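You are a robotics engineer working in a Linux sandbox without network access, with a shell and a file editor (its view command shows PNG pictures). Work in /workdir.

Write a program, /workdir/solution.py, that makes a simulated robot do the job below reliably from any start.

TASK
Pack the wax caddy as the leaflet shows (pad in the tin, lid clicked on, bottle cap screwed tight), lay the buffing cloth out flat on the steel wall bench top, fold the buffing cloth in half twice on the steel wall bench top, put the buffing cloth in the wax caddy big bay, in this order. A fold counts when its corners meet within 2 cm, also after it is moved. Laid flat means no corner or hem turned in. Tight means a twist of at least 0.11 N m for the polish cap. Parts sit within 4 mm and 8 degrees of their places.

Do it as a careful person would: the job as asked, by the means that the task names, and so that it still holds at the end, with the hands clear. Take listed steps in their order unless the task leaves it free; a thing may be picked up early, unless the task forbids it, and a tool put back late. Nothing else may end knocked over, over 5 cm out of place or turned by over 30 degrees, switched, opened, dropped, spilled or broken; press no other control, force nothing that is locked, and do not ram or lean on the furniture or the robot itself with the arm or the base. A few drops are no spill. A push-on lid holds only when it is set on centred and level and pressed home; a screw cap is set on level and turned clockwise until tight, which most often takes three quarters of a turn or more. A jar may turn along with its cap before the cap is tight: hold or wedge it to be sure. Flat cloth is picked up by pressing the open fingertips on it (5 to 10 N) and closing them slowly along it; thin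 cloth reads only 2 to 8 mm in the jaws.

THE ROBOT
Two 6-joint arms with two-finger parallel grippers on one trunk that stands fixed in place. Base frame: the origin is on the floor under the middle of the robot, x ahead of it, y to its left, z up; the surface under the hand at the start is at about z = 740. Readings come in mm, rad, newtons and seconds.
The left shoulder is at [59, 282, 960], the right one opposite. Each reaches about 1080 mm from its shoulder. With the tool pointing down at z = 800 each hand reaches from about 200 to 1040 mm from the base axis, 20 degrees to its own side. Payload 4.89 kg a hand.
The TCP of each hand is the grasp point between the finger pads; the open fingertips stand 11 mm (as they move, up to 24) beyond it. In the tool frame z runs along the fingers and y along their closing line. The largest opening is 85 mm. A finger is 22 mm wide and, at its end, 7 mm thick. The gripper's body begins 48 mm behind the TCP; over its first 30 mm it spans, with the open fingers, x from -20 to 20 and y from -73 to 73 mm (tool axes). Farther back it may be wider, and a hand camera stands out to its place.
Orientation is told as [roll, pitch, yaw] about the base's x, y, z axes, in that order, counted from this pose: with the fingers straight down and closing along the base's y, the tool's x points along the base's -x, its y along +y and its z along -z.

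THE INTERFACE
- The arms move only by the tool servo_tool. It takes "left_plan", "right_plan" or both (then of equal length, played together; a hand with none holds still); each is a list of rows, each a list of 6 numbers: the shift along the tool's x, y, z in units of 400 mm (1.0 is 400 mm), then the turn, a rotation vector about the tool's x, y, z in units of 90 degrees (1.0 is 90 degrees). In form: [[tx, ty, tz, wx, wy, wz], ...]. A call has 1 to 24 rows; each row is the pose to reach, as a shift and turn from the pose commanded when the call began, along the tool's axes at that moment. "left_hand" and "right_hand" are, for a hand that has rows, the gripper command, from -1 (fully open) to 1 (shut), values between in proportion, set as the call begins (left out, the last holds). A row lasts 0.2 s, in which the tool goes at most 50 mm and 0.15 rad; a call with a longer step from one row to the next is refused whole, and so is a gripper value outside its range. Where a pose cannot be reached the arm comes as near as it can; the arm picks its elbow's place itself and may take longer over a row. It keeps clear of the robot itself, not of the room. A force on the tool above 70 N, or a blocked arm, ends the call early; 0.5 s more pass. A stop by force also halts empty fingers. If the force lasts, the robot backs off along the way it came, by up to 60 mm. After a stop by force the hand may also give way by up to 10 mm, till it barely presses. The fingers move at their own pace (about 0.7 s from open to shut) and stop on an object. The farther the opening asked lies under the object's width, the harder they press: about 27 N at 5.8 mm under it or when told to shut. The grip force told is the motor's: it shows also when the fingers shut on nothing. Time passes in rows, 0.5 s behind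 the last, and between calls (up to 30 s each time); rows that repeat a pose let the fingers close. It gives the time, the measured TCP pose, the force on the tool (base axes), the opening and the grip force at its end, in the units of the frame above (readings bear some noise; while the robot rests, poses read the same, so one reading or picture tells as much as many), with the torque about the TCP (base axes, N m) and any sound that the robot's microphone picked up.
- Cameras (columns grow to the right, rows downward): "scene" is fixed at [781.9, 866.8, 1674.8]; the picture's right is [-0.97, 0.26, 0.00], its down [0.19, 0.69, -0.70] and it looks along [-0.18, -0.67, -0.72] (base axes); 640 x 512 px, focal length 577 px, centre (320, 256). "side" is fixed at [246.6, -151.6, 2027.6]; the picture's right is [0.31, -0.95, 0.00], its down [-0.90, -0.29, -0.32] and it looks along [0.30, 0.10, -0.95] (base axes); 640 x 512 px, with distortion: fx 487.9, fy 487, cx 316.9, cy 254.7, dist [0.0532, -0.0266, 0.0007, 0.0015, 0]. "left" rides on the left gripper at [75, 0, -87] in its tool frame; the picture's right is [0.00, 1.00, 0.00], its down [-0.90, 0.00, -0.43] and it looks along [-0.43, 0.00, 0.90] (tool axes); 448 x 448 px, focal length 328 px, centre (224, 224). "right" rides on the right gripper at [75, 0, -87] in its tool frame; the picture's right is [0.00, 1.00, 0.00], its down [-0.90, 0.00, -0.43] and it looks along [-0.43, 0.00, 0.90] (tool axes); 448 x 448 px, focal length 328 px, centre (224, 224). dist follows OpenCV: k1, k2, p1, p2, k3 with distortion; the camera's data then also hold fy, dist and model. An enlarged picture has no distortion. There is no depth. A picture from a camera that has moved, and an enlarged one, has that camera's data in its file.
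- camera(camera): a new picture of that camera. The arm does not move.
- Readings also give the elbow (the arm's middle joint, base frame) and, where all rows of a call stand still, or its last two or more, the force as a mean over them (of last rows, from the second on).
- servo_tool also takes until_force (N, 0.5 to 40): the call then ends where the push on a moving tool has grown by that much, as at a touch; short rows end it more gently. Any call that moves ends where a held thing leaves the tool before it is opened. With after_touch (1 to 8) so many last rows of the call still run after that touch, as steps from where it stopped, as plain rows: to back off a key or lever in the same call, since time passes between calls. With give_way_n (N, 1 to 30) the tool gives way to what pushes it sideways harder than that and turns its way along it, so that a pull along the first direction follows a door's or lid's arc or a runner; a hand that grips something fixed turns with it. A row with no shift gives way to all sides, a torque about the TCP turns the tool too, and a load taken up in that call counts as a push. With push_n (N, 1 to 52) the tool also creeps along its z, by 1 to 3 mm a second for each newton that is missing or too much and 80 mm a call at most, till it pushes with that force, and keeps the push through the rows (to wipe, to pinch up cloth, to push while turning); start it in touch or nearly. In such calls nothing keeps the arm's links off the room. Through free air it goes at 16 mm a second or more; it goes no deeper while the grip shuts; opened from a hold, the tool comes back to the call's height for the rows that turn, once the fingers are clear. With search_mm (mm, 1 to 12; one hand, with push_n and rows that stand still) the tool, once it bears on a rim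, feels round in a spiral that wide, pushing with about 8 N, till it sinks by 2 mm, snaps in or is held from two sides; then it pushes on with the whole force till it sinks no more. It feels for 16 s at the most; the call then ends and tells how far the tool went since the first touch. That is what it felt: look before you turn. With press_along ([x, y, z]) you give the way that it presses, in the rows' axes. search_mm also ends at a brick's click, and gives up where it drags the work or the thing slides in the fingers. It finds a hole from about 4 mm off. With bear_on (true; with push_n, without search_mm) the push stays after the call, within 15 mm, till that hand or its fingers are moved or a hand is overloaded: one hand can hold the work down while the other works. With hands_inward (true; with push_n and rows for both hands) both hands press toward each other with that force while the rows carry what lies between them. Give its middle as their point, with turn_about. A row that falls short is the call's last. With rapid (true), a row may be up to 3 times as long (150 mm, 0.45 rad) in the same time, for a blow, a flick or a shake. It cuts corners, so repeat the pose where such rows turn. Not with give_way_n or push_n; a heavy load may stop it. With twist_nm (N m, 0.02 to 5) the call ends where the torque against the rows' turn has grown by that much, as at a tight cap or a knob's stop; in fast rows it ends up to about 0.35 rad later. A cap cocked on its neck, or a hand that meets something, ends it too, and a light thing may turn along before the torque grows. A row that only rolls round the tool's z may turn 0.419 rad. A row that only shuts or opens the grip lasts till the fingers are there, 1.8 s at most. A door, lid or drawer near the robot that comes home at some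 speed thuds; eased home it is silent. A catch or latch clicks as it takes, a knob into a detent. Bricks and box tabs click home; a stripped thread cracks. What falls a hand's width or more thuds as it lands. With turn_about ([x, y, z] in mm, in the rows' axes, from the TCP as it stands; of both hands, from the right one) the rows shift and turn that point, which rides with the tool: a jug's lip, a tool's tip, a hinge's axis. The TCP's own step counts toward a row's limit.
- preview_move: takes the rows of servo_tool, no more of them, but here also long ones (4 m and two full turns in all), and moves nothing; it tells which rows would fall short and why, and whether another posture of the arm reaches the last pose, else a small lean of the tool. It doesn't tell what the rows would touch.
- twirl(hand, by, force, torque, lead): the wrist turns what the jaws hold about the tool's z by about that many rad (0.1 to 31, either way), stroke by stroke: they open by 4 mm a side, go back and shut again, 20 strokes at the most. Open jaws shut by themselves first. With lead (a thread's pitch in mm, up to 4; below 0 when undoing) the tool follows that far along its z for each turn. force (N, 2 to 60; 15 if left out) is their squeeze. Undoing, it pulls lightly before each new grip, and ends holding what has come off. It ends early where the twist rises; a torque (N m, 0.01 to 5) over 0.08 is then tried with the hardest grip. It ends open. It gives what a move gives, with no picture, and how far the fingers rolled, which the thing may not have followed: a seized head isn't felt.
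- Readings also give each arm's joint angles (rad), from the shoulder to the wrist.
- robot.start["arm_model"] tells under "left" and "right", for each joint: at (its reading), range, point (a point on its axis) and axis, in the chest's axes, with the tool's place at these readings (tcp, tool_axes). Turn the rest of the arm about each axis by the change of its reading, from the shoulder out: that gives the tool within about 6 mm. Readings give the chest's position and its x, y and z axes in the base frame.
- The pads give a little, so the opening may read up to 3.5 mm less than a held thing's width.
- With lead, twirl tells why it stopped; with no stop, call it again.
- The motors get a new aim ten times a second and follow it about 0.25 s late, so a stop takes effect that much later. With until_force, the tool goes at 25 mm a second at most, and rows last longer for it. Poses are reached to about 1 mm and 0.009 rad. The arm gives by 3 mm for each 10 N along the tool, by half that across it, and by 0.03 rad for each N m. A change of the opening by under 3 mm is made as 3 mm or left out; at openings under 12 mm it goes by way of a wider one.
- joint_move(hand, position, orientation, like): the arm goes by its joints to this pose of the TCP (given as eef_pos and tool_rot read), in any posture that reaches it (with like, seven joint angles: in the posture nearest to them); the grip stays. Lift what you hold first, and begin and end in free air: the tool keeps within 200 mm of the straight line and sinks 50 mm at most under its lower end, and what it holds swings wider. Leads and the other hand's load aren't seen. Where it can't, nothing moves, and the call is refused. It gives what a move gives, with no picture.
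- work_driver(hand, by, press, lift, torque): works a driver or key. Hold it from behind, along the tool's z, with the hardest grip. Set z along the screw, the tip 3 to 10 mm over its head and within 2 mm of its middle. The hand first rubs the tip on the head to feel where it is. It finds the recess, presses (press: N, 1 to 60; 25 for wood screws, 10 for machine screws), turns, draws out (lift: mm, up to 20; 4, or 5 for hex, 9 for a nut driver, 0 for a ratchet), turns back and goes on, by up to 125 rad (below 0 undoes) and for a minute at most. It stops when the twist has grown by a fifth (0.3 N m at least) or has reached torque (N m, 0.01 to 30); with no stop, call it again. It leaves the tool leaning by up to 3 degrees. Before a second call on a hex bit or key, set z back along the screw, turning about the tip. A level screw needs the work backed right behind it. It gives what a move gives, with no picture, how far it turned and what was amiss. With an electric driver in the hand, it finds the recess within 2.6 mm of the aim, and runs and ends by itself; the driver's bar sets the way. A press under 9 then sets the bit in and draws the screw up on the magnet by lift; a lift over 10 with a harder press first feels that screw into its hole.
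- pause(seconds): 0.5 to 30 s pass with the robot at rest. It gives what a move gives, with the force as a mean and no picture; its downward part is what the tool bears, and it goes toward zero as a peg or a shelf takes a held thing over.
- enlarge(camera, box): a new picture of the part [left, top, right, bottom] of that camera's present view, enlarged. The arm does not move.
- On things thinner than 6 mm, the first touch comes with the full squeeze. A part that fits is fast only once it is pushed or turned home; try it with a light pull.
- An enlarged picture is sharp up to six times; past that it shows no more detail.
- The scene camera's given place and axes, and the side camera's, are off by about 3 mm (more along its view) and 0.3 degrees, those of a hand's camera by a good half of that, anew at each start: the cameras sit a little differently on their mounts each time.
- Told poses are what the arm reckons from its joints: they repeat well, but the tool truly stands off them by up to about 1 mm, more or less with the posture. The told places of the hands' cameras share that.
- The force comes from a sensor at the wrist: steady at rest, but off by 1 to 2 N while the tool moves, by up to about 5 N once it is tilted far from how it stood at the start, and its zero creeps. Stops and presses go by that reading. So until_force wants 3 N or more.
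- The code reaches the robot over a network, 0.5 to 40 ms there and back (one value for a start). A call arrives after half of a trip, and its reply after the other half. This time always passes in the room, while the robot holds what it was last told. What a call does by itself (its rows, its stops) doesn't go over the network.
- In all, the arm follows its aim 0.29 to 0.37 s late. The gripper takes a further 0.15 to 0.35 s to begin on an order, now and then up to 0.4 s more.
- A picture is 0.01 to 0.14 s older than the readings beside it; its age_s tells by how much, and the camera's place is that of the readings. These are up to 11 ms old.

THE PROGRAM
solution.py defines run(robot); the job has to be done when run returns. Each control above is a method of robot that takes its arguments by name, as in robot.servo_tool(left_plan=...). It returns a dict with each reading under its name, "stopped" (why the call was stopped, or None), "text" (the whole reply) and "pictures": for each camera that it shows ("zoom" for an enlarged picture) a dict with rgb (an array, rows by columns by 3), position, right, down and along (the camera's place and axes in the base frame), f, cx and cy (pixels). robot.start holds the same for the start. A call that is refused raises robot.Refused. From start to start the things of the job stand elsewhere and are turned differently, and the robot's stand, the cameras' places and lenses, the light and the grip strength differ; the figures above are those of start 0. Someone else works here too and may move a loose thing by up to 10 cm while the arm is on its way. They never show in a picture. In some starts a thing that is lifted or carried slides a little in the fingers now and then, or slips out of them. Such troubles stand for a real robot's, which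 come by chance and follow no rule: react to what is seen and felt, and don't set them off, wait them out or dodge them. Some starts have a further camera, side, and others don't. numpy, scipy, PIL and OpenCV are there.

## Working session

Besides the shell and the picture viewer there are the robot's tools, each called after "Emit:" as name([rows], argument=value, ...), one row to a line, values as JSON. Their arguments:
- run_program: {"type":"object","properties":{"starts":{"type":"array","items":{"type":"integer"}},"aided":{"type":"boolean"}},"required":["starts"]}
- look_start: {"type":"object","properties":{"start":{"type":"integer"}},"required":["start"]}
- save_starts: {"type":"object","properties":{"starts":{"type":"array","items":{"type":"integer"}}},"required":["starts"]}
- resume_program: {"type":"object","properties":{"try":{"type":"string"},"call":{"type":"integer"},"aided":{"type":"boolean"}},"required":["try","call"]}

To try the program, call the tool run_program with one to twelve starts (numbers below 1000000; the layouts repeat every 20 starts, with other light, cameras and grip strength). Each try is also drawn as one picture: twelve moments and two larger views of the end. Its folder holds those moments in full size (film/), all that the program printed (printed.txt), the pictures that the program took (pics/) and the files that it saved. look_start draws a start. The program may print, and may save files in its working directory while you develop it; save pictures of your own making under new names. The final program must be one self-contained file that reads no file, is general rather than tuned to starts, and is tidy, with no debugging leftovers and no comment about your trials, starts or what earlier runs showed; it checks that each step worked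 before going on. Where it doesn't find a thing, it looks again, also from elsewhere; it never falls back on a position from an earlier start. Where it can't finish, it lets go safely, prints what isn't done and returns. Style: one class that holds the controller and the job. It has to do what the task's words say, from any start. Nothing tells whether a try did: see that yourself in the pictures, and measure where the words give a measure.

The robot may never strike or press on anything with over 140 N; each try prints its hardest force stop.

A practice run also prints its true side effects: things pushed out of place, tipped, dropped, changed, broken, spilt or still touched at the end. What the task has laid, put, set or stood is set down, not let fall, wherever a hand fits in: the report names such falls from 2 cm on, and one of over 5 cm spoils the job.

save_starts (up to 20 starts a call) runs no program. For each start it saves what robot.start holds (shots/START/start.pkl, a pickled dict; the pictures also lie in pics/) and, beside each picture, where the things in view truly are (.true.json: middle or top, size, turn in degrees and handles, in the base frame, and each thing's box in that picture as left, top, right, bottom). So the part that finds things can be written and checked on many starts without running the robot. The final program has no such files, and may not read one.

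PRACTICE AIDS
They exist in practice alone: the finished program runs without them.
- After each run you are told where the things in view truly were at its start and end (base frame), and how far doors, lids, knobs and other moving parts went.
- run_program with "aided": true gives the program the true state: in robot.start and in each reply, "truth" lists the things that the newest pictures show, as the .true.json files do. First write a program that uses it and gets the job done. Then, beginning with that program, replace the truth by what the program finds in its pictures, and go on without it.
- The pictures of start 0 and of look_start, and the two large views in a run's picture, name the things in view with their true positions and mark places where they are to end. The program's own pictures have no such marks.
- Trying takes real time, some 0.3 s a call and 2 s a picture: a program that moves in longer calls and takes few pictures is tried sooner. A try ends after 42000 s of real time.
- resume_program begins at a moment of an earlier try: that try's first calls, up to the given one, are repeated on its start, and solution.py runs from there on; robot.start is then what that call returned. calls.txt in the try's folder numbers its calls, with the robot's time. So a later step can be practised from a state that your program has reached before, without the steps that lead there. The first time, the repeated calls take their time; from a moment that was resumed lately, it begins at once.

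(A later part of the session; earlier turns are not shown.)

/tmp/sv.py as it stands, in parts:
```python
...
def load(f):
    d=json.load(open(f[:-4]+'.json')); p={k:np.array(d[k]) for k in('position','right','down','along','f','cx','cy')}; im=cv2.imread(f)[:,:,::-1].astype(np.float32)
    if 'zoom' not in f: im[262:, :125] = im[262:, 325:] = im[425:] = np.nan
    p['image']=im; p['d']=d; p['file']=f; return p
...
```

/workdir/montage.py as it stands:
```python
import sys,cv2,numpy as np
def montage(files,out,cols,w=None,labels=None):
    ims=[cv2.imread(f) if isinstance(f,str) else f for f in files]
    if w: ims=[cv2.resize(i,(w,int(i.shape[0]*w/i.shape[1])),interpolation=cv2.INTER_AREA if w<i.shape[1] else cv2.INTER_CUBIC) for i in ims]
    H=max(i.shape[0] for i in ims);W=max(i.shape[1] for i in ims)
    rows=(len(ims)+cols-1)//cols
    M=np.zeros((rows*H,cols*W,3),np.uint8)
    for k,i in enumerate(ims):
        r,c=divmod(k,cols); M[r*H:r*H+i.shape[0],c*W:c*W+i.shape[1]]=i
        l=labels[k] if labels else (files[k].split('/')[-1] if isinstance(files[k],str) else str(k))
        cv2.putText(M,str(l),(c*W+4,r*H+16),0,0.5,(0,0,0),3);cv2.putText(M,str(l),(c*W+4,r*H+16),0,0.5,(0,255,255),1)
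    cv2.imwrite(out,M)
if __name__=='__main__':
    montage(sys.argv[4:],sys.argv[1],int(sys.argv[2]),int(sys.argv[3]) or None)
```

```bash
cd /workdir && cat src/10_motion.py src/dev.py; cat exps/unf1.py; cat variants.txt
```

```text
class WaxKitJob:
    """Controller and job. A pose is [x, y, z, roll, pitch, yaw] in the base frame (mm, rad)."""

    def __init__(self, robot):
        self.robot = robot
        self.state = dict(robot.start)
        self.loose = {}
        self.packed = []
        self.caddy = {}
        self.leaflet = None
        self.cloth = None
        self.work = None
        self.lays = 0  # from a whole hem
        self.vain = 0  # lays in a row that left the cloth doubled
        self.hung = False  # from a free corner
        self.lens_error = {hand: np.zeros(2) for hand in HANDS}

    # ------------------------------------------------------------------ readings

    def note(self, reply):
        self.state.update(reply)
        return reply

    def pose(self, hand):
        """The measured pose, its yaw counted within the range of the last joint."""
        roll, pitch, yaw = self.state[hand + "_tool_rot"]
        joints = self.state[hand + "_joint angles"]
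        roughly = SIDE[hand] * (joints[-1] - joints[0])
        return np.array([*self.state[hand + "_eef_pos"], roll, pitch, roughly + self.wrap(yaw - roughly)])

    def fingertips(self, hand):
        pose = self.pose(hand)
        return pose[:3] + self.tip(0) * self.axes(pose)[:, 2]

    def force(self, hand):
        return np.array(self.state[hand + "_contact_force"])

    def opening(self, hand):
        return self.state[hand + "_opening"]

    # ------------------------------------------------------------------ geometry

    @staticmethod
    def wrap(angle, period=2 * np.pi):
        return (angle + period / 2) % period - period / 2

    @staticmethod
    def unit(vector):
        return np.asarray(vector, float) / max(np.linalg.norm(vector), 1e-9)

    @staticmethod
    def turned(vectors, angle):
        return np.asarray(vectors, float) @ [[np.cos(angle), np.sin(angle)], [-np.sin(angle), np.cos(angle)]]

    @staticmethod
    def bearing(vector):
        return np.arctan2(vector[1], vector[0])

    @staticmethod
    def axes(pose):
        return Rotation.from_euler("xyz", pose[3:]).as_matrix() @ DOWN

    @staticmethod
    def at(xy, z, yaw):
        return np.array([xy[0], xy[1], z, 0.0, 0.0, yaw])

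    @staticmethod
    def tip(opening):
        """How far the fingertips stand beyond the TCP at this opening."""
        return 24.3 - 57.15 + np.sqrt(57.15 ** 2 - (opening / 2 - 6) ** 2)

    @staticmethod
    def heading(hand, xy):
        """The yaw at which the last joint is in the middle of its range when the hand is at xy."""
        ray = np.asarray(xy[:2]) - ARM_BASE[hand]
        return np.arctan2(ray[1], ray[0]) + SIDE[hand] * np.arcsin(min(1.0, 134 / np.linalg.norm(ray)))

    @staticmethod
    def stretch(hand, xy):
        return np.linalg.norm(np.asarray(xy[:2]) - ARM_BASE[hand])

    def span(self, hand, pose):
        """How far the end of the forearm is from the shoulder in this pose; the straight arm spans 817 mm."""
        fingers = self.axes(pose)[:, 2]
        wrist = pose[:3] - 242 * fingers
        across = np.array([*self.turned([0, 1], self.heading(hand, wrist)), 0])
        arm = wrist - 100 * self.unit(np.cross(fingers, across)) - [*ARM_BASE[hand], SHOULDER]
        return np.linalg.norm(arm - (arm @ across) * across)

    def reachable(self, hand, pose):
        """The pose, drawn toward the arm's base if it lies too far out, and ahead if it folds the arm too tight."""
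        pose = np.array(pose, float)
        while self.span(hand, pose) > 800:
            pose[:2] += 3 * self.unit(ARM_BASE[hand] - pose[:2])
        while self.span(hand, pose) < 155:
            pose[0] += 2
        return pose

    def arrived(self, poses, within):
        return all(np.linalg.norm((self.pose(hand) - pose)[:3]) < within for hand, pose in poses.items())

    # -------------------------------------------------------------------- motion

    def play(self, tracks, grips=None, slips=3, **options):
        """Runs equally long lists of poses, one for each hand that moves; goes on after so many slips from a hand."""
        for hand, width in (grips or {}).items():
            options[hand + "_hand"] = float(np.clip(1 - width / 42.5, -1, 1))
        done, total = 0, len(next(iter(tracks.values())))
        while True:
            starts = {hand: self.pose(hand) for hand in tracks}
            count = min(24, total - done)
            while count > 1 and any(abs(t[done + count - 1][5] - starts[h][5]) > 3.0 for h, t in tracks.items()):
                count -= 1
            for hand, track in tracks.items():
                back = self.axes(starts[hand]).T
                options[hand + "_plan"] = [
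                    [*map(float, back @ (pose[:3] - starts[hand][:3]) / 400),
                     *map(float, Rotation.from_matrix(back @ self.axes(pose)).as_rotvec() / QUARTER)]
                    for pose in track[done:done + count]]
            reply = self.note(self.robot.servo_tool(**options))
            if slips and "left the tool" in (reply["stopped"] or ""):
                self.say("slip stop")  # dev
                slips -= 1
                misses = [np.array(track[done:done + count]) - self.pose(hand) for hand, track in tracks.items()]
                done += int(np.linalg.norm(np.array(misses)[..., :3], axis=2).sum(0).argmin())
            elif done + count == total or reply["stopped"]:
                return reply
            else:
                done += count
            tracks = self.bridged(tracks, done, options.get("rapid", False))
            total = len(next(iter(tracks.values())))

    def bridged(self, tracks, done, rapid):
        """The tracks with rows added where a hand lags too far behind its next row."""
        rows = self.between({h: self.pose(h) for h in tracks}, {h: t[done] for h, t in tracks.items()},
                            140 if rapid else 48, 0.42 if rapid else 0.14)
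        return {hand: track[:done] + rows[hand] + track[done + 1:] for hand, track in tracks.items()}

    @staticmethod
    def between(starts, ends, step, turn):
        count = max(max(np.linalg.norm((ends[h] - starts[h])[:3]) / step,
                        np.linalg.norm((ends[h] - starts[h])[3:]) / turn) for h in starts)
        count = max(1, int(np.ceil(count)))
        return {h: list(np.linspace(starts[h], ends[h], count + 1)[1:]) for h in starts}

    def follow(self, paths, step=45.0, turn=0.14, hold=0, grips=None, **options):
        """Moves one or both hands through their waypoints in straight lines."""
        tracks = {hand: [] for hand in paths}
        last = {hand: self.pose(hand) for hand in paths}
        for index in range(max(map(len, paths.values()))):
            ends = {hand: self.reachable(hand, path[min(index, len(path) - 1)]) for hand, path in paths.items()}
            for hand, rows in self.between(last, ends, step, turn).items():
                tracks[hand] += rows
            last = ends
        return self.play({h: t + [t[-1]] * hold for h, t in tracks.items()}, grips, **options)

    def move(self, hand, *poses, grip=None, **options):
        return self.follow({hand: poses}, grips=None if grip is None else {hand: grip}, **options)

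    def fly(self, paths, grips=None):
        """A brisk move of empty hands through free air."""
        return self.follow(paths, step=90.0, turn=0.36, hold=1, grips=grips, rapid=True)

    def stand(self, grips, rows=1, **options):
        """Sets the grip of hands that stand still."""
        return self.play({hand: [self.pose(hand)] * rows for hand in grips}, grips, **options)

    def raised(self, hand, z):
        pose = self.pose(hand)
        pose[2] = max(pose[2], z)
        return pose

    def detour(self, hand, goal, z):
        """Waypoints up to height z, round the leaflet and on to the goal."""
        start = self.raised(hand, z)
        over = np.array([*goal[:2], max(z, goal[2]), *goal[3:]])
        way = [start, over, goal]
        if self.leaflet is not None and abs(start[1] - goal[1]) > 30:
            front, (right, left) = self.leaflet[:, 0].min() - 75, self.leaflet[:, 1]
            if min(start[1], goal[1]) < left + 100 and max(start[1], goal[1]) > right - 100:
                way[1:1] = [np.array([min(pose[0], front), *pose[1:]]) for pose in (start, over)]
        kept = [self.pose(hand)]
        for pose in way[:-1]:
            if min(np.abs(pose - other).max() for other in (kept[-1], goal)) > 3:
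                kept.append(pose)
        return kept[1:] + [goal]

    def travel(self, hand, goal, grip=None):
        """Takes an empty hand over everything that stands on the bench."""
        self.fly({hand: self.detour(hand, goal, 890)}, None if grip is None else {hand: grip})

    def park(self, hand):
        """Takes a hand out of the other one's way; if it does not get there, it first straightens up."""
        goal = self.at(PARKED[hand], 1040, 0.0)
        for attempt in range(3):
            if self.arrived({hand: goal}, 20):
                return
            if attempt:
                x, y, z, *_, yaw = self.raised(hand, 890)
                self.move(hand, self.at((max(x, 420), y), z, yaw), step=25)
            self.move(hand, *self.detour(hand, goal, 890), step=55, turn=0.3, hold=1, rapid=True)


import time, json
TRUE={'tin':'paste wax tin','pad':'applicator pad','lid':'wax tin lid','bottle':'polish bottle','cap':'polish cap','brush':'detail brush'}
class Dev(WaxKitJob):
    def __init__(s, robot):
        super().__init__(robot); s.T0=time.time(); s.f=open('log.txt','a'); s.T={}; s.n=0; s.tag='x'; s.note(robot.start)
        if 'left_eef_pos' not in s.state: s.note(robot.pause(seconds=.5))
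    def note(s,r):
        for t in r.get('truth') or []: s.T[t['name']]=t
        r=super().note(r)
        if r.get('pictures'): s.fresh=s.state['t']
        if r.get('stopped') and not any(w in r['stopped'] for w in ('changed by as muc','left the tool')) or 'short' in (r.get('text') or ''):
            import inspect; s.log('  !STOP',[f.function for f in inspect.stack()[1:7] if f.function not in('play','follow','move')],(r.get('stopped') or '')[:160],[l[:160] for l in r['text'].split('\n') if 'short' in l or 'hardest' in l])
        return r
    def log(s,*a):
        np.set_printoptions(precision=1,suppress=True,linewidth=250)
        print('[%4.0f %5.1f]'%(time.time()-s.T0,s.state['t']),*a,file=s.f,flush=True)
    def truth(s,name):
        for t in s.state.get('truth') or []:
            if t['name']==TRUE.get(name,name): return t
    def say(s,tag,hands=HANDS):
        st=s.state
        s.log(tag,*[f"| {h[0]} {st[h+'_eef_pos']} F{st[h+'_contact_force']} o{st[h+'_opening']} g{st[h+'_grip_force']}" for h in hands],(st['stopped'] or '')[:70],[l for l in st['text'].split('\n') if 'heard' in l] or '')
    def picture(s,hand,around=None,half=None):
        import inspect
        pic=super().picture(hand,around,half); s.n+=1
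        fr=inspect.stack()[1]; 
        for fr in inspect.stack()[1:]:
            if not fr.function.startswith('<'): break
        name='p%03d_%s_%s'%(s.n,fr.function,str(fr.frame.f_locals.get('name','')).replace(' ',''))
        d={k:(v.tolist() if isinstance(v,np.ndarray) else v) for k,v in pic.items() if k not in('rgb','image')}
        d.update(truth=s.state.get('truth'),cloth=s.truth('buffing cloth'),known=s.T,hand=hand,pose=s.pose(hand).tolist(),opening=s.opening(hand),t=s.state['t'],around=None if around is None else [float(v) for v in around])
        cv2.imwrite(name+'.png',pic['rgb'][:,:,::-1]); json.dump(d,open(name+'.json','w')); return pic
    def true_at(s,name):
        t=s.truth(name.replace('filled ','')); return t and (t['centre'],t['tilt'])
    def in_hand(s,hand,name): return ''
    def own(s):
        c=s.T.get('buffing cloth'); return None if c is None else np.array(c['own_corners'])
    def viewed(s,corners):
        if time.time()-s.T0>s.LIMIT: raise Unfinished('dev time limit')
        if not s.truth('buffing cloth'): s.scene()
        c=s.T.get('buffing cloth')
        if c is None: s.log('VIEW %.3f'%s.share(),sorted(round(float(k.doubt),1) for k in corners)[:5]); return
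        O=s.own(); f=lambda k:(lambda d:'%.1f%s'%(k.doubt,'T%d'%d.argmin() if d.min()<9 else ''))(np.linalg.norm(O[:,:2]-k.xy,axis=1))
        s.log('VIEW p%d %.3f'%(s.n-4,s.share()),c['lies_open'],c['top_z'],' '.join(f(k) for k in sorted(corners,key=lambda k:k.doubt)[:5]),O.astype(int).tolist())
    def gauged(s,middles,sizes):
        if not s.truth('buffing cloth'): s.scene()
        O=s.own()
        if O is None: s.log('GAUGE',np.mean(sizes,0)); return
        s.log('GAUGE p%d'%(s.n-1),'size',np.mean(sizes,0),'spread %.0f'%np.linalg.norm(O-O[:,None],axis=2).max(),O.astype(int).tolist(),'mid',np.mean(middles,0).round(1).tolist(),'diff',np.mean(middles[0]-middles[1],0))
    SWING=False; LIMIT=4000; fresh=-1
    def report(s):
        if not s.truth('buffing cloth') or s.fresh!=s.state['t']: s.scene()
        if not s.truth('buffing cloth') and s.robot.start.get('truth') is not None: s.note(s.robot.camera(camera='right'))
        O=s.own()
        if O is not None and s.truth('buffing cloth'): s.log('   true',O.round(1).tolist(),s.T['buffing cloth']['top_z'])
    def short(s,poses):
        for h,p in poses.items():
            e=np.linalg.norm((s.pose(h)-p)[:3]); a=np.abs((s.pose(h)-p)[3:]).max()
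            if e>3 or a>.05: s.log('  SHORT',h,round(e),round(a,2),p.round(1),s.state['stopped'])
    def peek(s,name,h='left'):
        p=s.pose(h); s.picture(h,p[:3]+s.axes(p)@[0,0,25],80); s.say(name); s.report()
    BRISK=True; PEEK=False; GRAB=(23,56,0); BENCH=False; ARC=((-137,141,-0.1,QUARTER),(-70,111,.3,2.0),(-36,62,.5,2.35),(-16,15,.6,2.7))
    STRIP=((6,-40,50,.6,70,55),(6,-12,12,.6,70,55),(6,24,12,.6,70,55),(36,24,9,.2,44,50),(52,25,8,0,12,32),(66,26,8,0,5,20),(92,26,8,0,5,14),(92,26,8,0,0,14),(135,26,8,0,6,14))
    def bench_trial(s,start,ahead,depth,opening,twist):
        yaw=s.pose('right')[5]; s.move('right',s.leaning(start+35*ahead,795,yaw),s.leaning(start+50*ahead,795,yaw),s.leaning(start+70*ahead,760,yaw),s.leaning(start+70*ahead,746,yaw),step=25)
        s.say('in bay (bench)',['right']); s.report(); s.unpinch(['right'],opening); return start+(70+depth)*ahead
    def bias(s,b): s.ARC=((-141+b,137+b,-0.1,QUARTER),(-76+1.5*b,108+.85*b,.3,2.0),(-43+1.8*b,60+.55*b,.5,2.35),(-24+2*b,15,.6,2.7))
    def scene(s):
        if s.robot.start.get('truth') is not None: s.note(s.robot.camera(camera='scene'))
    def sweep(s):
        s.survey([]); b=s.caddy['bay']; n={'left':0,'right':0}
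        for i in range(10):
            s.scene(); todo=[s.T[TRUE[k]] for k in ['bottle','brush','tin','lid','pad','cap'] if TRUE[k] in s.T]
            todo=[t for t in todo if b[1]+100<t['centre'][1]<b[1]+790 and t['centre'][2]>735]
            if not todo: break
            t=todo[0]; p=t['centre']; d=t['size'][0]; z=max(747,740+t['size'][2]-25)+s.tip(d); h='left' if p[1]>20 else 'right'
            if t.get('tilt',0)>30: z=747+s.tip(d)
            if s.pose(OTHER[h])[2]<1000: s.park(OTHER[h])
            s.travel(h,s.at(p,880,0),min(85,d+26)); s.move(h,s.at(p,z,0)); s.stand({h:0}); j=n[h]; n[h]+=1
            q=b+([-310+70*(j%3),885-70*(j//3)] if h=='left' else [-320+70*(j%3),-190+70*(j//3)])
            s.fly({h:[s.at(p,890,0),s.at(q,890,0),s.at(q,z+40,0)]}); s.move(h,s.at(q,z+8,0),step=20); s.stand({h:min(85,d+20)}); s.fly({h:[s.at(q,900,0)]})
        s.loose={}; s.log('swept',[(k,s.T[TRUE[k]]['centre']) for k in TRUE if TRUE[k] in s.T],b)
import pickle
def variant():
    L=open('/workdir/variants.txt').read().strip().split('\n'); open('/workdir/variants.txt','w').write('\n'.join(L[1:])+'\n'); return eval('dict(%s)'%L[0]),L[0]
class U(Dev):
    grab=(26,26,.785); stowed=0; rounds=0; shots=0
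    def rel(s,tag,h='right'):
        s.scene()
        if not s.truth('buffing cloth'): s.note(s.robot.camera(camera='right'))
        c=s.T['buffing cloth']
        print('%-8s o%.1f'%(tag,s.opening(h)),s.own().round().astype(int).tolist(),c['top_z'],c['lies_open'],'' if s.truth('buffing cloth') else 'stale')
    def move(s,hand,*poses,**o):
        r=super().move(hand,*poses,**o)
        if s.shots and o.get('hold')==3: s.rel('hang',hand)
        return r
    def unfold(s):
        square,tips=s.squared(); i=int(s.in_bay()); corner=s.cloth[tips[i]]; way=s.turned(DIAGONALS[i],s.skew())
        ex,ey=s.turned(way,-QUARTER/2),s.turned(way,QUARTER/2); u,v,angle=s.grab
        xy=corner-u*ex-v*ey; yaw=s.wrap(s.bearing(ex)+angle-QUARTER,np.pi); s.park('left')
        ok=s.pinch({'right':(xy,yaw)},(25,60),thickest=3.35); s.rel('pinched')
        if ok: s.trail('right',-way); s.rel('trailed')
        return ok
    def viewed(s,corners):
        super().viewed(corners); s.rounds-=1
        if s.rounds<0: raise Unfinished('rounds')
def run(robot):
    import traceback,os,re
    k=int(re.findall(r'start(\d+)',os.getcwd())[-1]); s=U(robot); V,txt=variant(); print('VAR',txt); s.__dict__.update(V)
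    try:
        d=pickle.load(open('/tmp/ds.pkl','rb'))['071_start%d'%k]; s.caddy=d['caddy']; s.leaflet=d['leaflet']; s.packed=list(PARTS)
        s.work=np.array([min(760, s.leaflet[:, 0].min() - 45) - 195, max(s.caddy["bay"][1] + 380, 10)])
        s.rel('start'); f=s.gauge('right',np.array(s.T['buffing cloth']['centre'][:2]),140)
        if s.stowed: s.stow_folded(f); s.rel('stowed')
        h=s.unfold(); s.cloth=s.cloth-s.cloth.mean(0)+s.work; s.flatten(h); print('FLAT')
    except Exception as e: print('FAILED',repr(e),traceback.format_exc()[-300:] if not isinstance(e,Unfinished) else '')
    print(*[l[:200] for l in open('log.txt') if 'SHORT' in l or 'STOP' in l or 'VIEW' in l],sep='')
```

```bash
cd /workdir && cat /tmp/ears.py; cat /tmp/ds.py; cat /tmp/dec.py; cat /tmp/seq.py; ls runs | tail -30
```

```text
import sys; sys.path.insert(0,'/tmp')
from dec import *
T=[]
for st in sys.argv[1:]:
    run=[k for k in D if k.endswith('start'+st)][0]
    for i in range(len(D[run]['R'])):
        s,r=job(run,i)
        if s.share()<.885: continue
        tips=list(s.tips(r['h'])); square,ix=s.squared(); ends=square[ix].astype(np.float32)
        dent=max(cv2.pointPolygonTest(ends,tuple(xy),True) for xy in square[::4]); side=np.linalg.norm(ends-np.roll(ends,1,0),axis=1).min()
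        hs=[]
        for way in DIAGONALS:
            depth=(square@way).max()-square@way; hs.append(r['h'][depth<5].mean())
        print(st,i,'%.3f side %.0f dent %.0f'%(s.share(),side,dent),['%.0f%s'%(t.flaw,'B'*int(t.blunt)) for t in tips],np.array(hs).round(),'FLAT' if s.lies_flat(tips) else '','skew %.0f'%np.degrees(s.skew()))
        if s.share()>.945 and not s.lies_flat(tips):
            w=max(tips,key=lambda t:t.flaw); pts=s.grid(w.xy-50,w.xy+50,.5)[:200,:200]
            ims=[np.nan_to_num(s.sample(load(f'runs/{run}/pics/{n:03d}_zoom.png'),pts,741)).astype(np.uint8)[::-1,::-1,::-1].copy() for n in r['ids'][1:]]
            T.append((np.vstack([np.hstack(ims[:2]),np.hstack(ims[2:])]),f'{st}/{i}'))
montage([t[0] for t in T[:15]],'m1.png',5,380,[t[1] for t in T[:15]])
import sys,pickle,os
sys.path.insert(0,'/tmp'); sys.path.insert(0,'/workdir')
from fo import *
import types
from multiprocessing import Pool
def num(f): return int(f.split('/')[-1].split('_')[0])
def do(run):
    s=WaxKitJob(types.SimpleNamespace(start={}))
    P=sorted([f for f in glob.glob(f'runs/{run}/pics/*.png') if f.endswith(('left.png','right.png')) and num(f)>0],key=num)[:12]
    if len(P)<12: return run,None
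    V=[]
    for f in P:
        p=load(f); im=p['image']; im[262:,:125]=im[262:,325:]=im[425:]=np.nan; V.append(p)
    if not (s.find_caddy(V) and s.find_leaflet(V)): return run,None
    Z=sorted(map(num,glob.glob(f'runs/{run}/pics/*_zoom.png'))); S=set(Z); R=[]
    for n in Z:
        if all(n+2*k in S for k in range(4)) and n+8 not in S and n-2 in S or all(n+2*k in S for k in range(4)) and n+8 not in S:
            first=max(z for z in Z if z<n); ids=[first]+[n+2*k for k in range(4)]
            V=[load(f'runs/{run}/pics/{i:03d}_zoom.png') for i in ids]
            a=np.array([aim(p) for p in V[1:]])
            if np.ptp([p['position'][2] for p in V[1:]])>30 or abs(V[1]['position'][2]-1150)>25: continue
            if not s.find_heap(V[:1]): continue
            mid=(s.cloth.min(0)+s.cloth.max(0))/2
            try: c,h=s.trace(V,mid,270)
            except Exception: continue
            R.append(dict(ids=ids,cloth=c,h=h))
    return run,dict(caddy=s.caddy,leaflet=s.leaflet,R=R)
if __name__=='__main__':
    D=pickle.load(open('/tmp/ds.pkl','rb')) if os.path.exists('/tmp/ds.pkl') else {}
    runs=[d.split('/')[1] for r in sys.argv[1:] for d in sorted(glob.glob(f'runs/{r}_start*'))]
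    with Pool(2) as p:
        for k,v in p.imap(do,runs):
            print(k,v and len(v['R']),end='; ',flush=True)
            if v: D[k]=v
    pickle.dump(D,open('/tmp/ds.pkl','wb'))
import sys,pickle
sys.path.insert(0,'/tmp'); sys.path.insert(0,'/workdir')
from fo import *
import types
from montage import montage
D=pickle.load(open('/tmp/ds.pkl','rb'))
def job(run,i,cls=WaxKitJob):
    d=D[run]; s=cls(types.SimpleNamespace(start={})); s.caddy=d['caddy']; s.leaflet=d['leaflet']; s.packed=list(PARTS)
    s.work=np.array([min(760, s.leaflet[:, 0].min() - 45) - 195, max(s.caddy["bay"][1] + 380, 10)])
    r=d['R'][i]; s.cloth=r['cloth']; return s,r
def draw(run,i,res=None,cls=WaxKitJob,half=215):
    s,r=job(run,i,cls); mid=(s.cloth.min(0)+s.cloth.max(0))/2
    pts=s.grid(mid-half,mid+half,1.0)[:2*half,:2*half]
    ims=[s.sample(load(f'runs/{run}/pics/{n:03d}_zoom.png'),pts,743) for n in r['ids']]
    im=ims[0]
    for k in (1,2,4,3): im=np.where(np.isnan(im),ims[k],im)
    im=np.nan_to_num(im).astype(np.uint8)[::-1,::-1,::-1].copy()
    P=lambda xy:(int(mid[1]+half-xy[1]),int(mid[0]+half-xy[0]))
    C=s.corners(r['h'])
    for c in C:
        if c.doubt<8: cv2.putText(im,'%.1f'%c.doubt,(P(c.xy)[0]-12,P(c.xy)[1]+4),0,.6,(0,0,0),4); cv2.putText(im,'%.1f'%c.doubt,(P(c.xy)[0]-12,P(c.xy)[1]+4),0,.6,(255,255,255),1)
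    cost,spots,side=res or s.best_hem(C,r['h'],30,[])
    for h,(xy,yaw) in spots.items():
        for k in (-18,18): cv2.circle(im,P(xy+s.turned([0,k],yaw)),5,(0,255,0) if h=='left' else (0,0,255),-1)
    return im,f'{run[9:]}/{i} {s.share():.2f} c{cost:.1f} s{side} x{mid[0]:.0f}'
if __name__=='__main__':
    lo,hi=float(sys.argv[1]),float(sys.argv[2]); T=[]
    for st in sys.argv[3:]:
        st,*rng=st.split(':'); run=[k for k in D if k.endswith('start'+st)][0]
        for i,r in list(enumerate(D[run]['R']))[slice(*map(int,rng)) if rng else slice(None)]:
            if lo<cv2.contourArea(r['cloth'].astype(np.float32))/CLOTH**2<hi: T.append(draw(run,i))
    print(len(T)); T=T[:35]
    montage([t[0] for t in T],'m1.png',7,280,[t[1] for t in T])
import glob,re
def seq(f):
    out=[]
    for l in open(f):
        m=re.search(r'lies (\d+)%',l)
        if m: out.append(int(m[1])); continue
        m=re.search(r'holds (\d+)',l)
        if m: out.append('L'+m[1]); continue
        if 'shaken' in l: out.append('H')
        elif 'did not come' in l: out.append('REDO')
        elif 'job is done' in l: out.append('OK')
        elif 'Stopped' in l: out.append('STOP')
    return out
S={f.split('/')[1]:seq(f) for r in ('058','059','070','071','092','095') for f in sorted(glob.glob(f'runs/{r}_start*/printed.txt'))}
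if __name__=='__main__':
    for k,v in S.items(): print(k[:3],k[9:],sum(isinstance(x,int) for x in v),' '.join(map(str,v))[:330])
092_start211
093_start40
093_start47
093_start48
093_start51
094_start42
094_start43
094_start45
094_start46
094_start50
094_start53
095_start212
095_start213
095_start214
095_start215
095_start216
095_start217
095_start218
095_start219
095_start220
095_start221
095_start222
095_start223
096_start197
097_start197
098_start197
099_start197
100_start197
101_start197
102_start197
```

```bash
cd /workdir && python3 /tmp/ears.py 215 219 223 2>&1 | cut -c1-200 | head -90
```

```text
215 24 0.922 side 259 dent 8 ['43B', '4', '5', '6'] [7. 1. 0. 1.]  skew 0
215 25 0.900 side 269 dent 5 ['31', '7', '6', '7'] [11.  2.  1.  1.]  skew 1
215 26 0.899 side 264 dent 6 ['29', '7', '5', '7'] [8. 2. 1. 1.]  skew 2
215 27 0.913 side 272 dent 2 ['23', '8', '6', '6'] [10.  1. -0.  0.]  skew 3
215 28 0.956 side 284 dent 2 ['22', '8', '8', '7'] [11.  1.  1.  2.]  skew 4
215 29 0.897 side 267 dent 20 ['28', '7', '5', '7'] [10.  2.  0.  1.]  skew 3
215 31 0.958 side 281 dent 1 ['5', '28', '5', '12'] [ 1. 13.  1.  0.]  skew -3
215 32 0.932 side 275 dent 4 ['5', '28', '6', '13'] [ 0. 11.  1.  1.]  skew -2
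215 33 0.925 side 269 dent 7 ['5', '29', '6', '11'] [ 0. 10.  1. -0.]  skew -1
215 34 0.919 side 266 dent 13 ['7', '32', '6', '12'] [ 1. 11.  1.  1.]  skew -2
215 35 0.923 side 257 dent 7 ['17', '27', '6', '13'] [ 0. 12.  1.  2.]  skew -1
215 36 0.940 side 275 dent 3 ['5', '28', '7', '8'] [ 1. 13.  3.  2.]  skew 1
215 37 0.970 side 285 dent 2 ['3', '24', '6', '4'] [-0. 11.  2. -0.] FLAT skew -1
215 38 0.930 side 274 dent 4 ['4', '26', '6', '4'] [ 0. 11.  2.  0.]  skew -0
215 39 0.924 side 269 dent 6 ['5', '27', '6', '3'] [ 0. 10.  2. -0.]  skew 1
215 40 0.927 side 270 dent 6 ['5', '28', '7', '5'] [ 1. 10.  2.  1.]  skew 2
215 41 0.929 side 274 dent 4 ['5', '24', '8', '4'] [ 1. 10.  3.  0.]  skew 2
215 42 0.962 side 286 dent 2 ['5', '30', '6', '4'] [ 0. 15.  1. -0.]  skew -1
215 44 0.964 side 284 dent 2 ['4', '30', '4', '6'] [ 1. 12.  1.  1.]  skew 0
215 45 0.931 side 275 dent 4 ['3', '26', '6', '7'] [ 0. 10.  1.  2.]  skew 1
219 3 0.935 side 279 dent 2 ['5', '2', '11', '32'] [ 1. -1.  3. 10.]  skew 44
219 5 0.979 side 288 dent 2 ['13', '4', '4', '9'] [6. 1. 0. 4.] FLAT skew 4
219 40 0.906 side 249 dent 1 ['6', '24', '5', '35B'] [1. 9. 1. 6.]  skew -3
219 42 0.931 side 276 dent 3 ['8', '27', '10', '6'] [ 1. 10.  2. -1.]  skew -1
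219 43 0.932 side 268 dent 3 ['7', '18', '11', '9'] [ 1.  8.  3. -1.]  skew -3
219 44 0.958 side 287 dent 1 ['8', '19', '12', '4'] [ 2.  8.  4. -1.]  skew -2
219 45 0.903 side 263 dent 6 ['5', '30', '9', '5'] [ 0.  8.  2. -0.]  skew 0
219 46 0.955 side 283 dent 1 ['4', '21', '10', '3'] [ 0.  9.  4. -1.]  skew -2
219 47 0.966 side 287 dent 1 ['5', '22', '10', '2'] [ 1. 10.  4. -1.] FLAT skew -2
219 48 0.925 side 272 dent 6 ['4', '24', '11', '-0'] [-0.  8.  4. -2.]  skew -2
219 49 0.963 side 285 dent 2 ['4', '20', '6', '3'] [-0.  9.  2.  0.]  skew -5
219 50 0.911 side 265 dent 17 ['4', '29', '11', '2'] [-0.  8.  5. -1.]  skew -1
219 51 0.958 side 285 dent 5 ['4', '20', '10', '2'] [ 0.  9.  4. -0.]  skew -1
219 52 0.893 side 249 dent 15 ['7', '30', '11', '2'] [-0.  8.  5. -1.]  skew 2
219 53 0.951 side 282 dent 5 ['3', '22', '10', '4'] [-0.  9.  3. -1.]  skew 1
223 29 0.928 side 272 dent 4 ['5', '32B', '38B', '4'] [-1. 10. 13.  1.]  skew 0
223 30 0.954 side 275 dent 4 ['3', '28B', '31B', '4'] [-1. 10. 12.  1.]  skew -0
223 35 0.959 side 280 dent 2 ['5', '25B', '21', '6'] [-1. 10. 11.  1.]  skew -0
223 37 0.960 side 283 dent 4 ['4', '19', '3', '6'] [-1.  9.  0.  0.]  skew -11
223 39 0.931 side 271 dent 4 ['3', '14', '7', '7'] [-2.  5.  2. -0.]  skew -20
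223 40 0.973 side 289 dent 5 ['3', '16', '8', '5'] [-1.  6.  3.  1.] FLAT skew -16
223 51 0.932 side 262 dent 17 ['38', '13', '10B', '4'] [7. 6. 1. 1.]  skew -15
223 52 0.951 side 277 dent 7 ['26', '12', '19B', '3'] [8. 5. 6. 1.]  skew -15
223 53 0.907 side 270 dent 12 ['31', '14', '13B', '2'] [ 8.  5.  3. -0.]  skew -20
223 54 0.951 side 280 dent 9 ['20', '12', '12B', '3'] [8. 5. 2. 0.]  skew -20
223 55 0.895 side 253 dent 14 ['42', '15', '15B', '6'] [15.  5.  4.  1.]  skew -22
```

```bash
cd /workdir && grep -h "VIEW p" runs/0[5-9]*_start*/log.txt | awk '{print $5, $6, $7}' | awk '$1>0.88' | sort -n | awk 'NR%6==0' | head -70; python3 - <<'E'
import glob,json
f=sorted(glob.glob('/workdir/runs/102_start197/p*.json'))
if f:
    print(json.load(open(f[0]))['known'].get('buffing cloth'))
E
```

```text
p13 0.299 0.31
p13 0.309 0.31
p18 0.273 0.29
p18 0.342 0.35
p35 0.907 0.9
0.886 0.89 763.0
0.892 0.89 765.0
0.901 0.91 765.0
0.906 0.91 757.0
0.914 0.91 759.0
0.921 0.92 768.0
0.924 0.92 755.0
0.930 0.93 759.0
0.937 0.93 755.0
0.939 0.93 753.0
0.942 0.95 754.0
0.944 0.95 756.0
0.951 0.96 759.0
0.954 0.95 756.0
0.965 0.98 754.0
0.979 0.98 748.0
0.982 0.98 748.0
0.987 0.98 747.0
0.992 0.99 747.0
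0.997 0.99 747.0
{'name': 'buffing cloth', 'centre': [534.0, 49.0, 745.0], 'corners': [[611.0, -24.0, 742.0], [604.0, 121.0, 741.0], [456.0, 115.0, 748.0], [464.0, -32.0, 747.0]], 'top_z': 760.0, 'own_corners': [[604.0, 121.0, 741.0], [595.0, 123.0, 750.0], [604.0, 120.0, 751.0], [596.0, 122.0, 742.0]], 'lies_open': 0.26}
```

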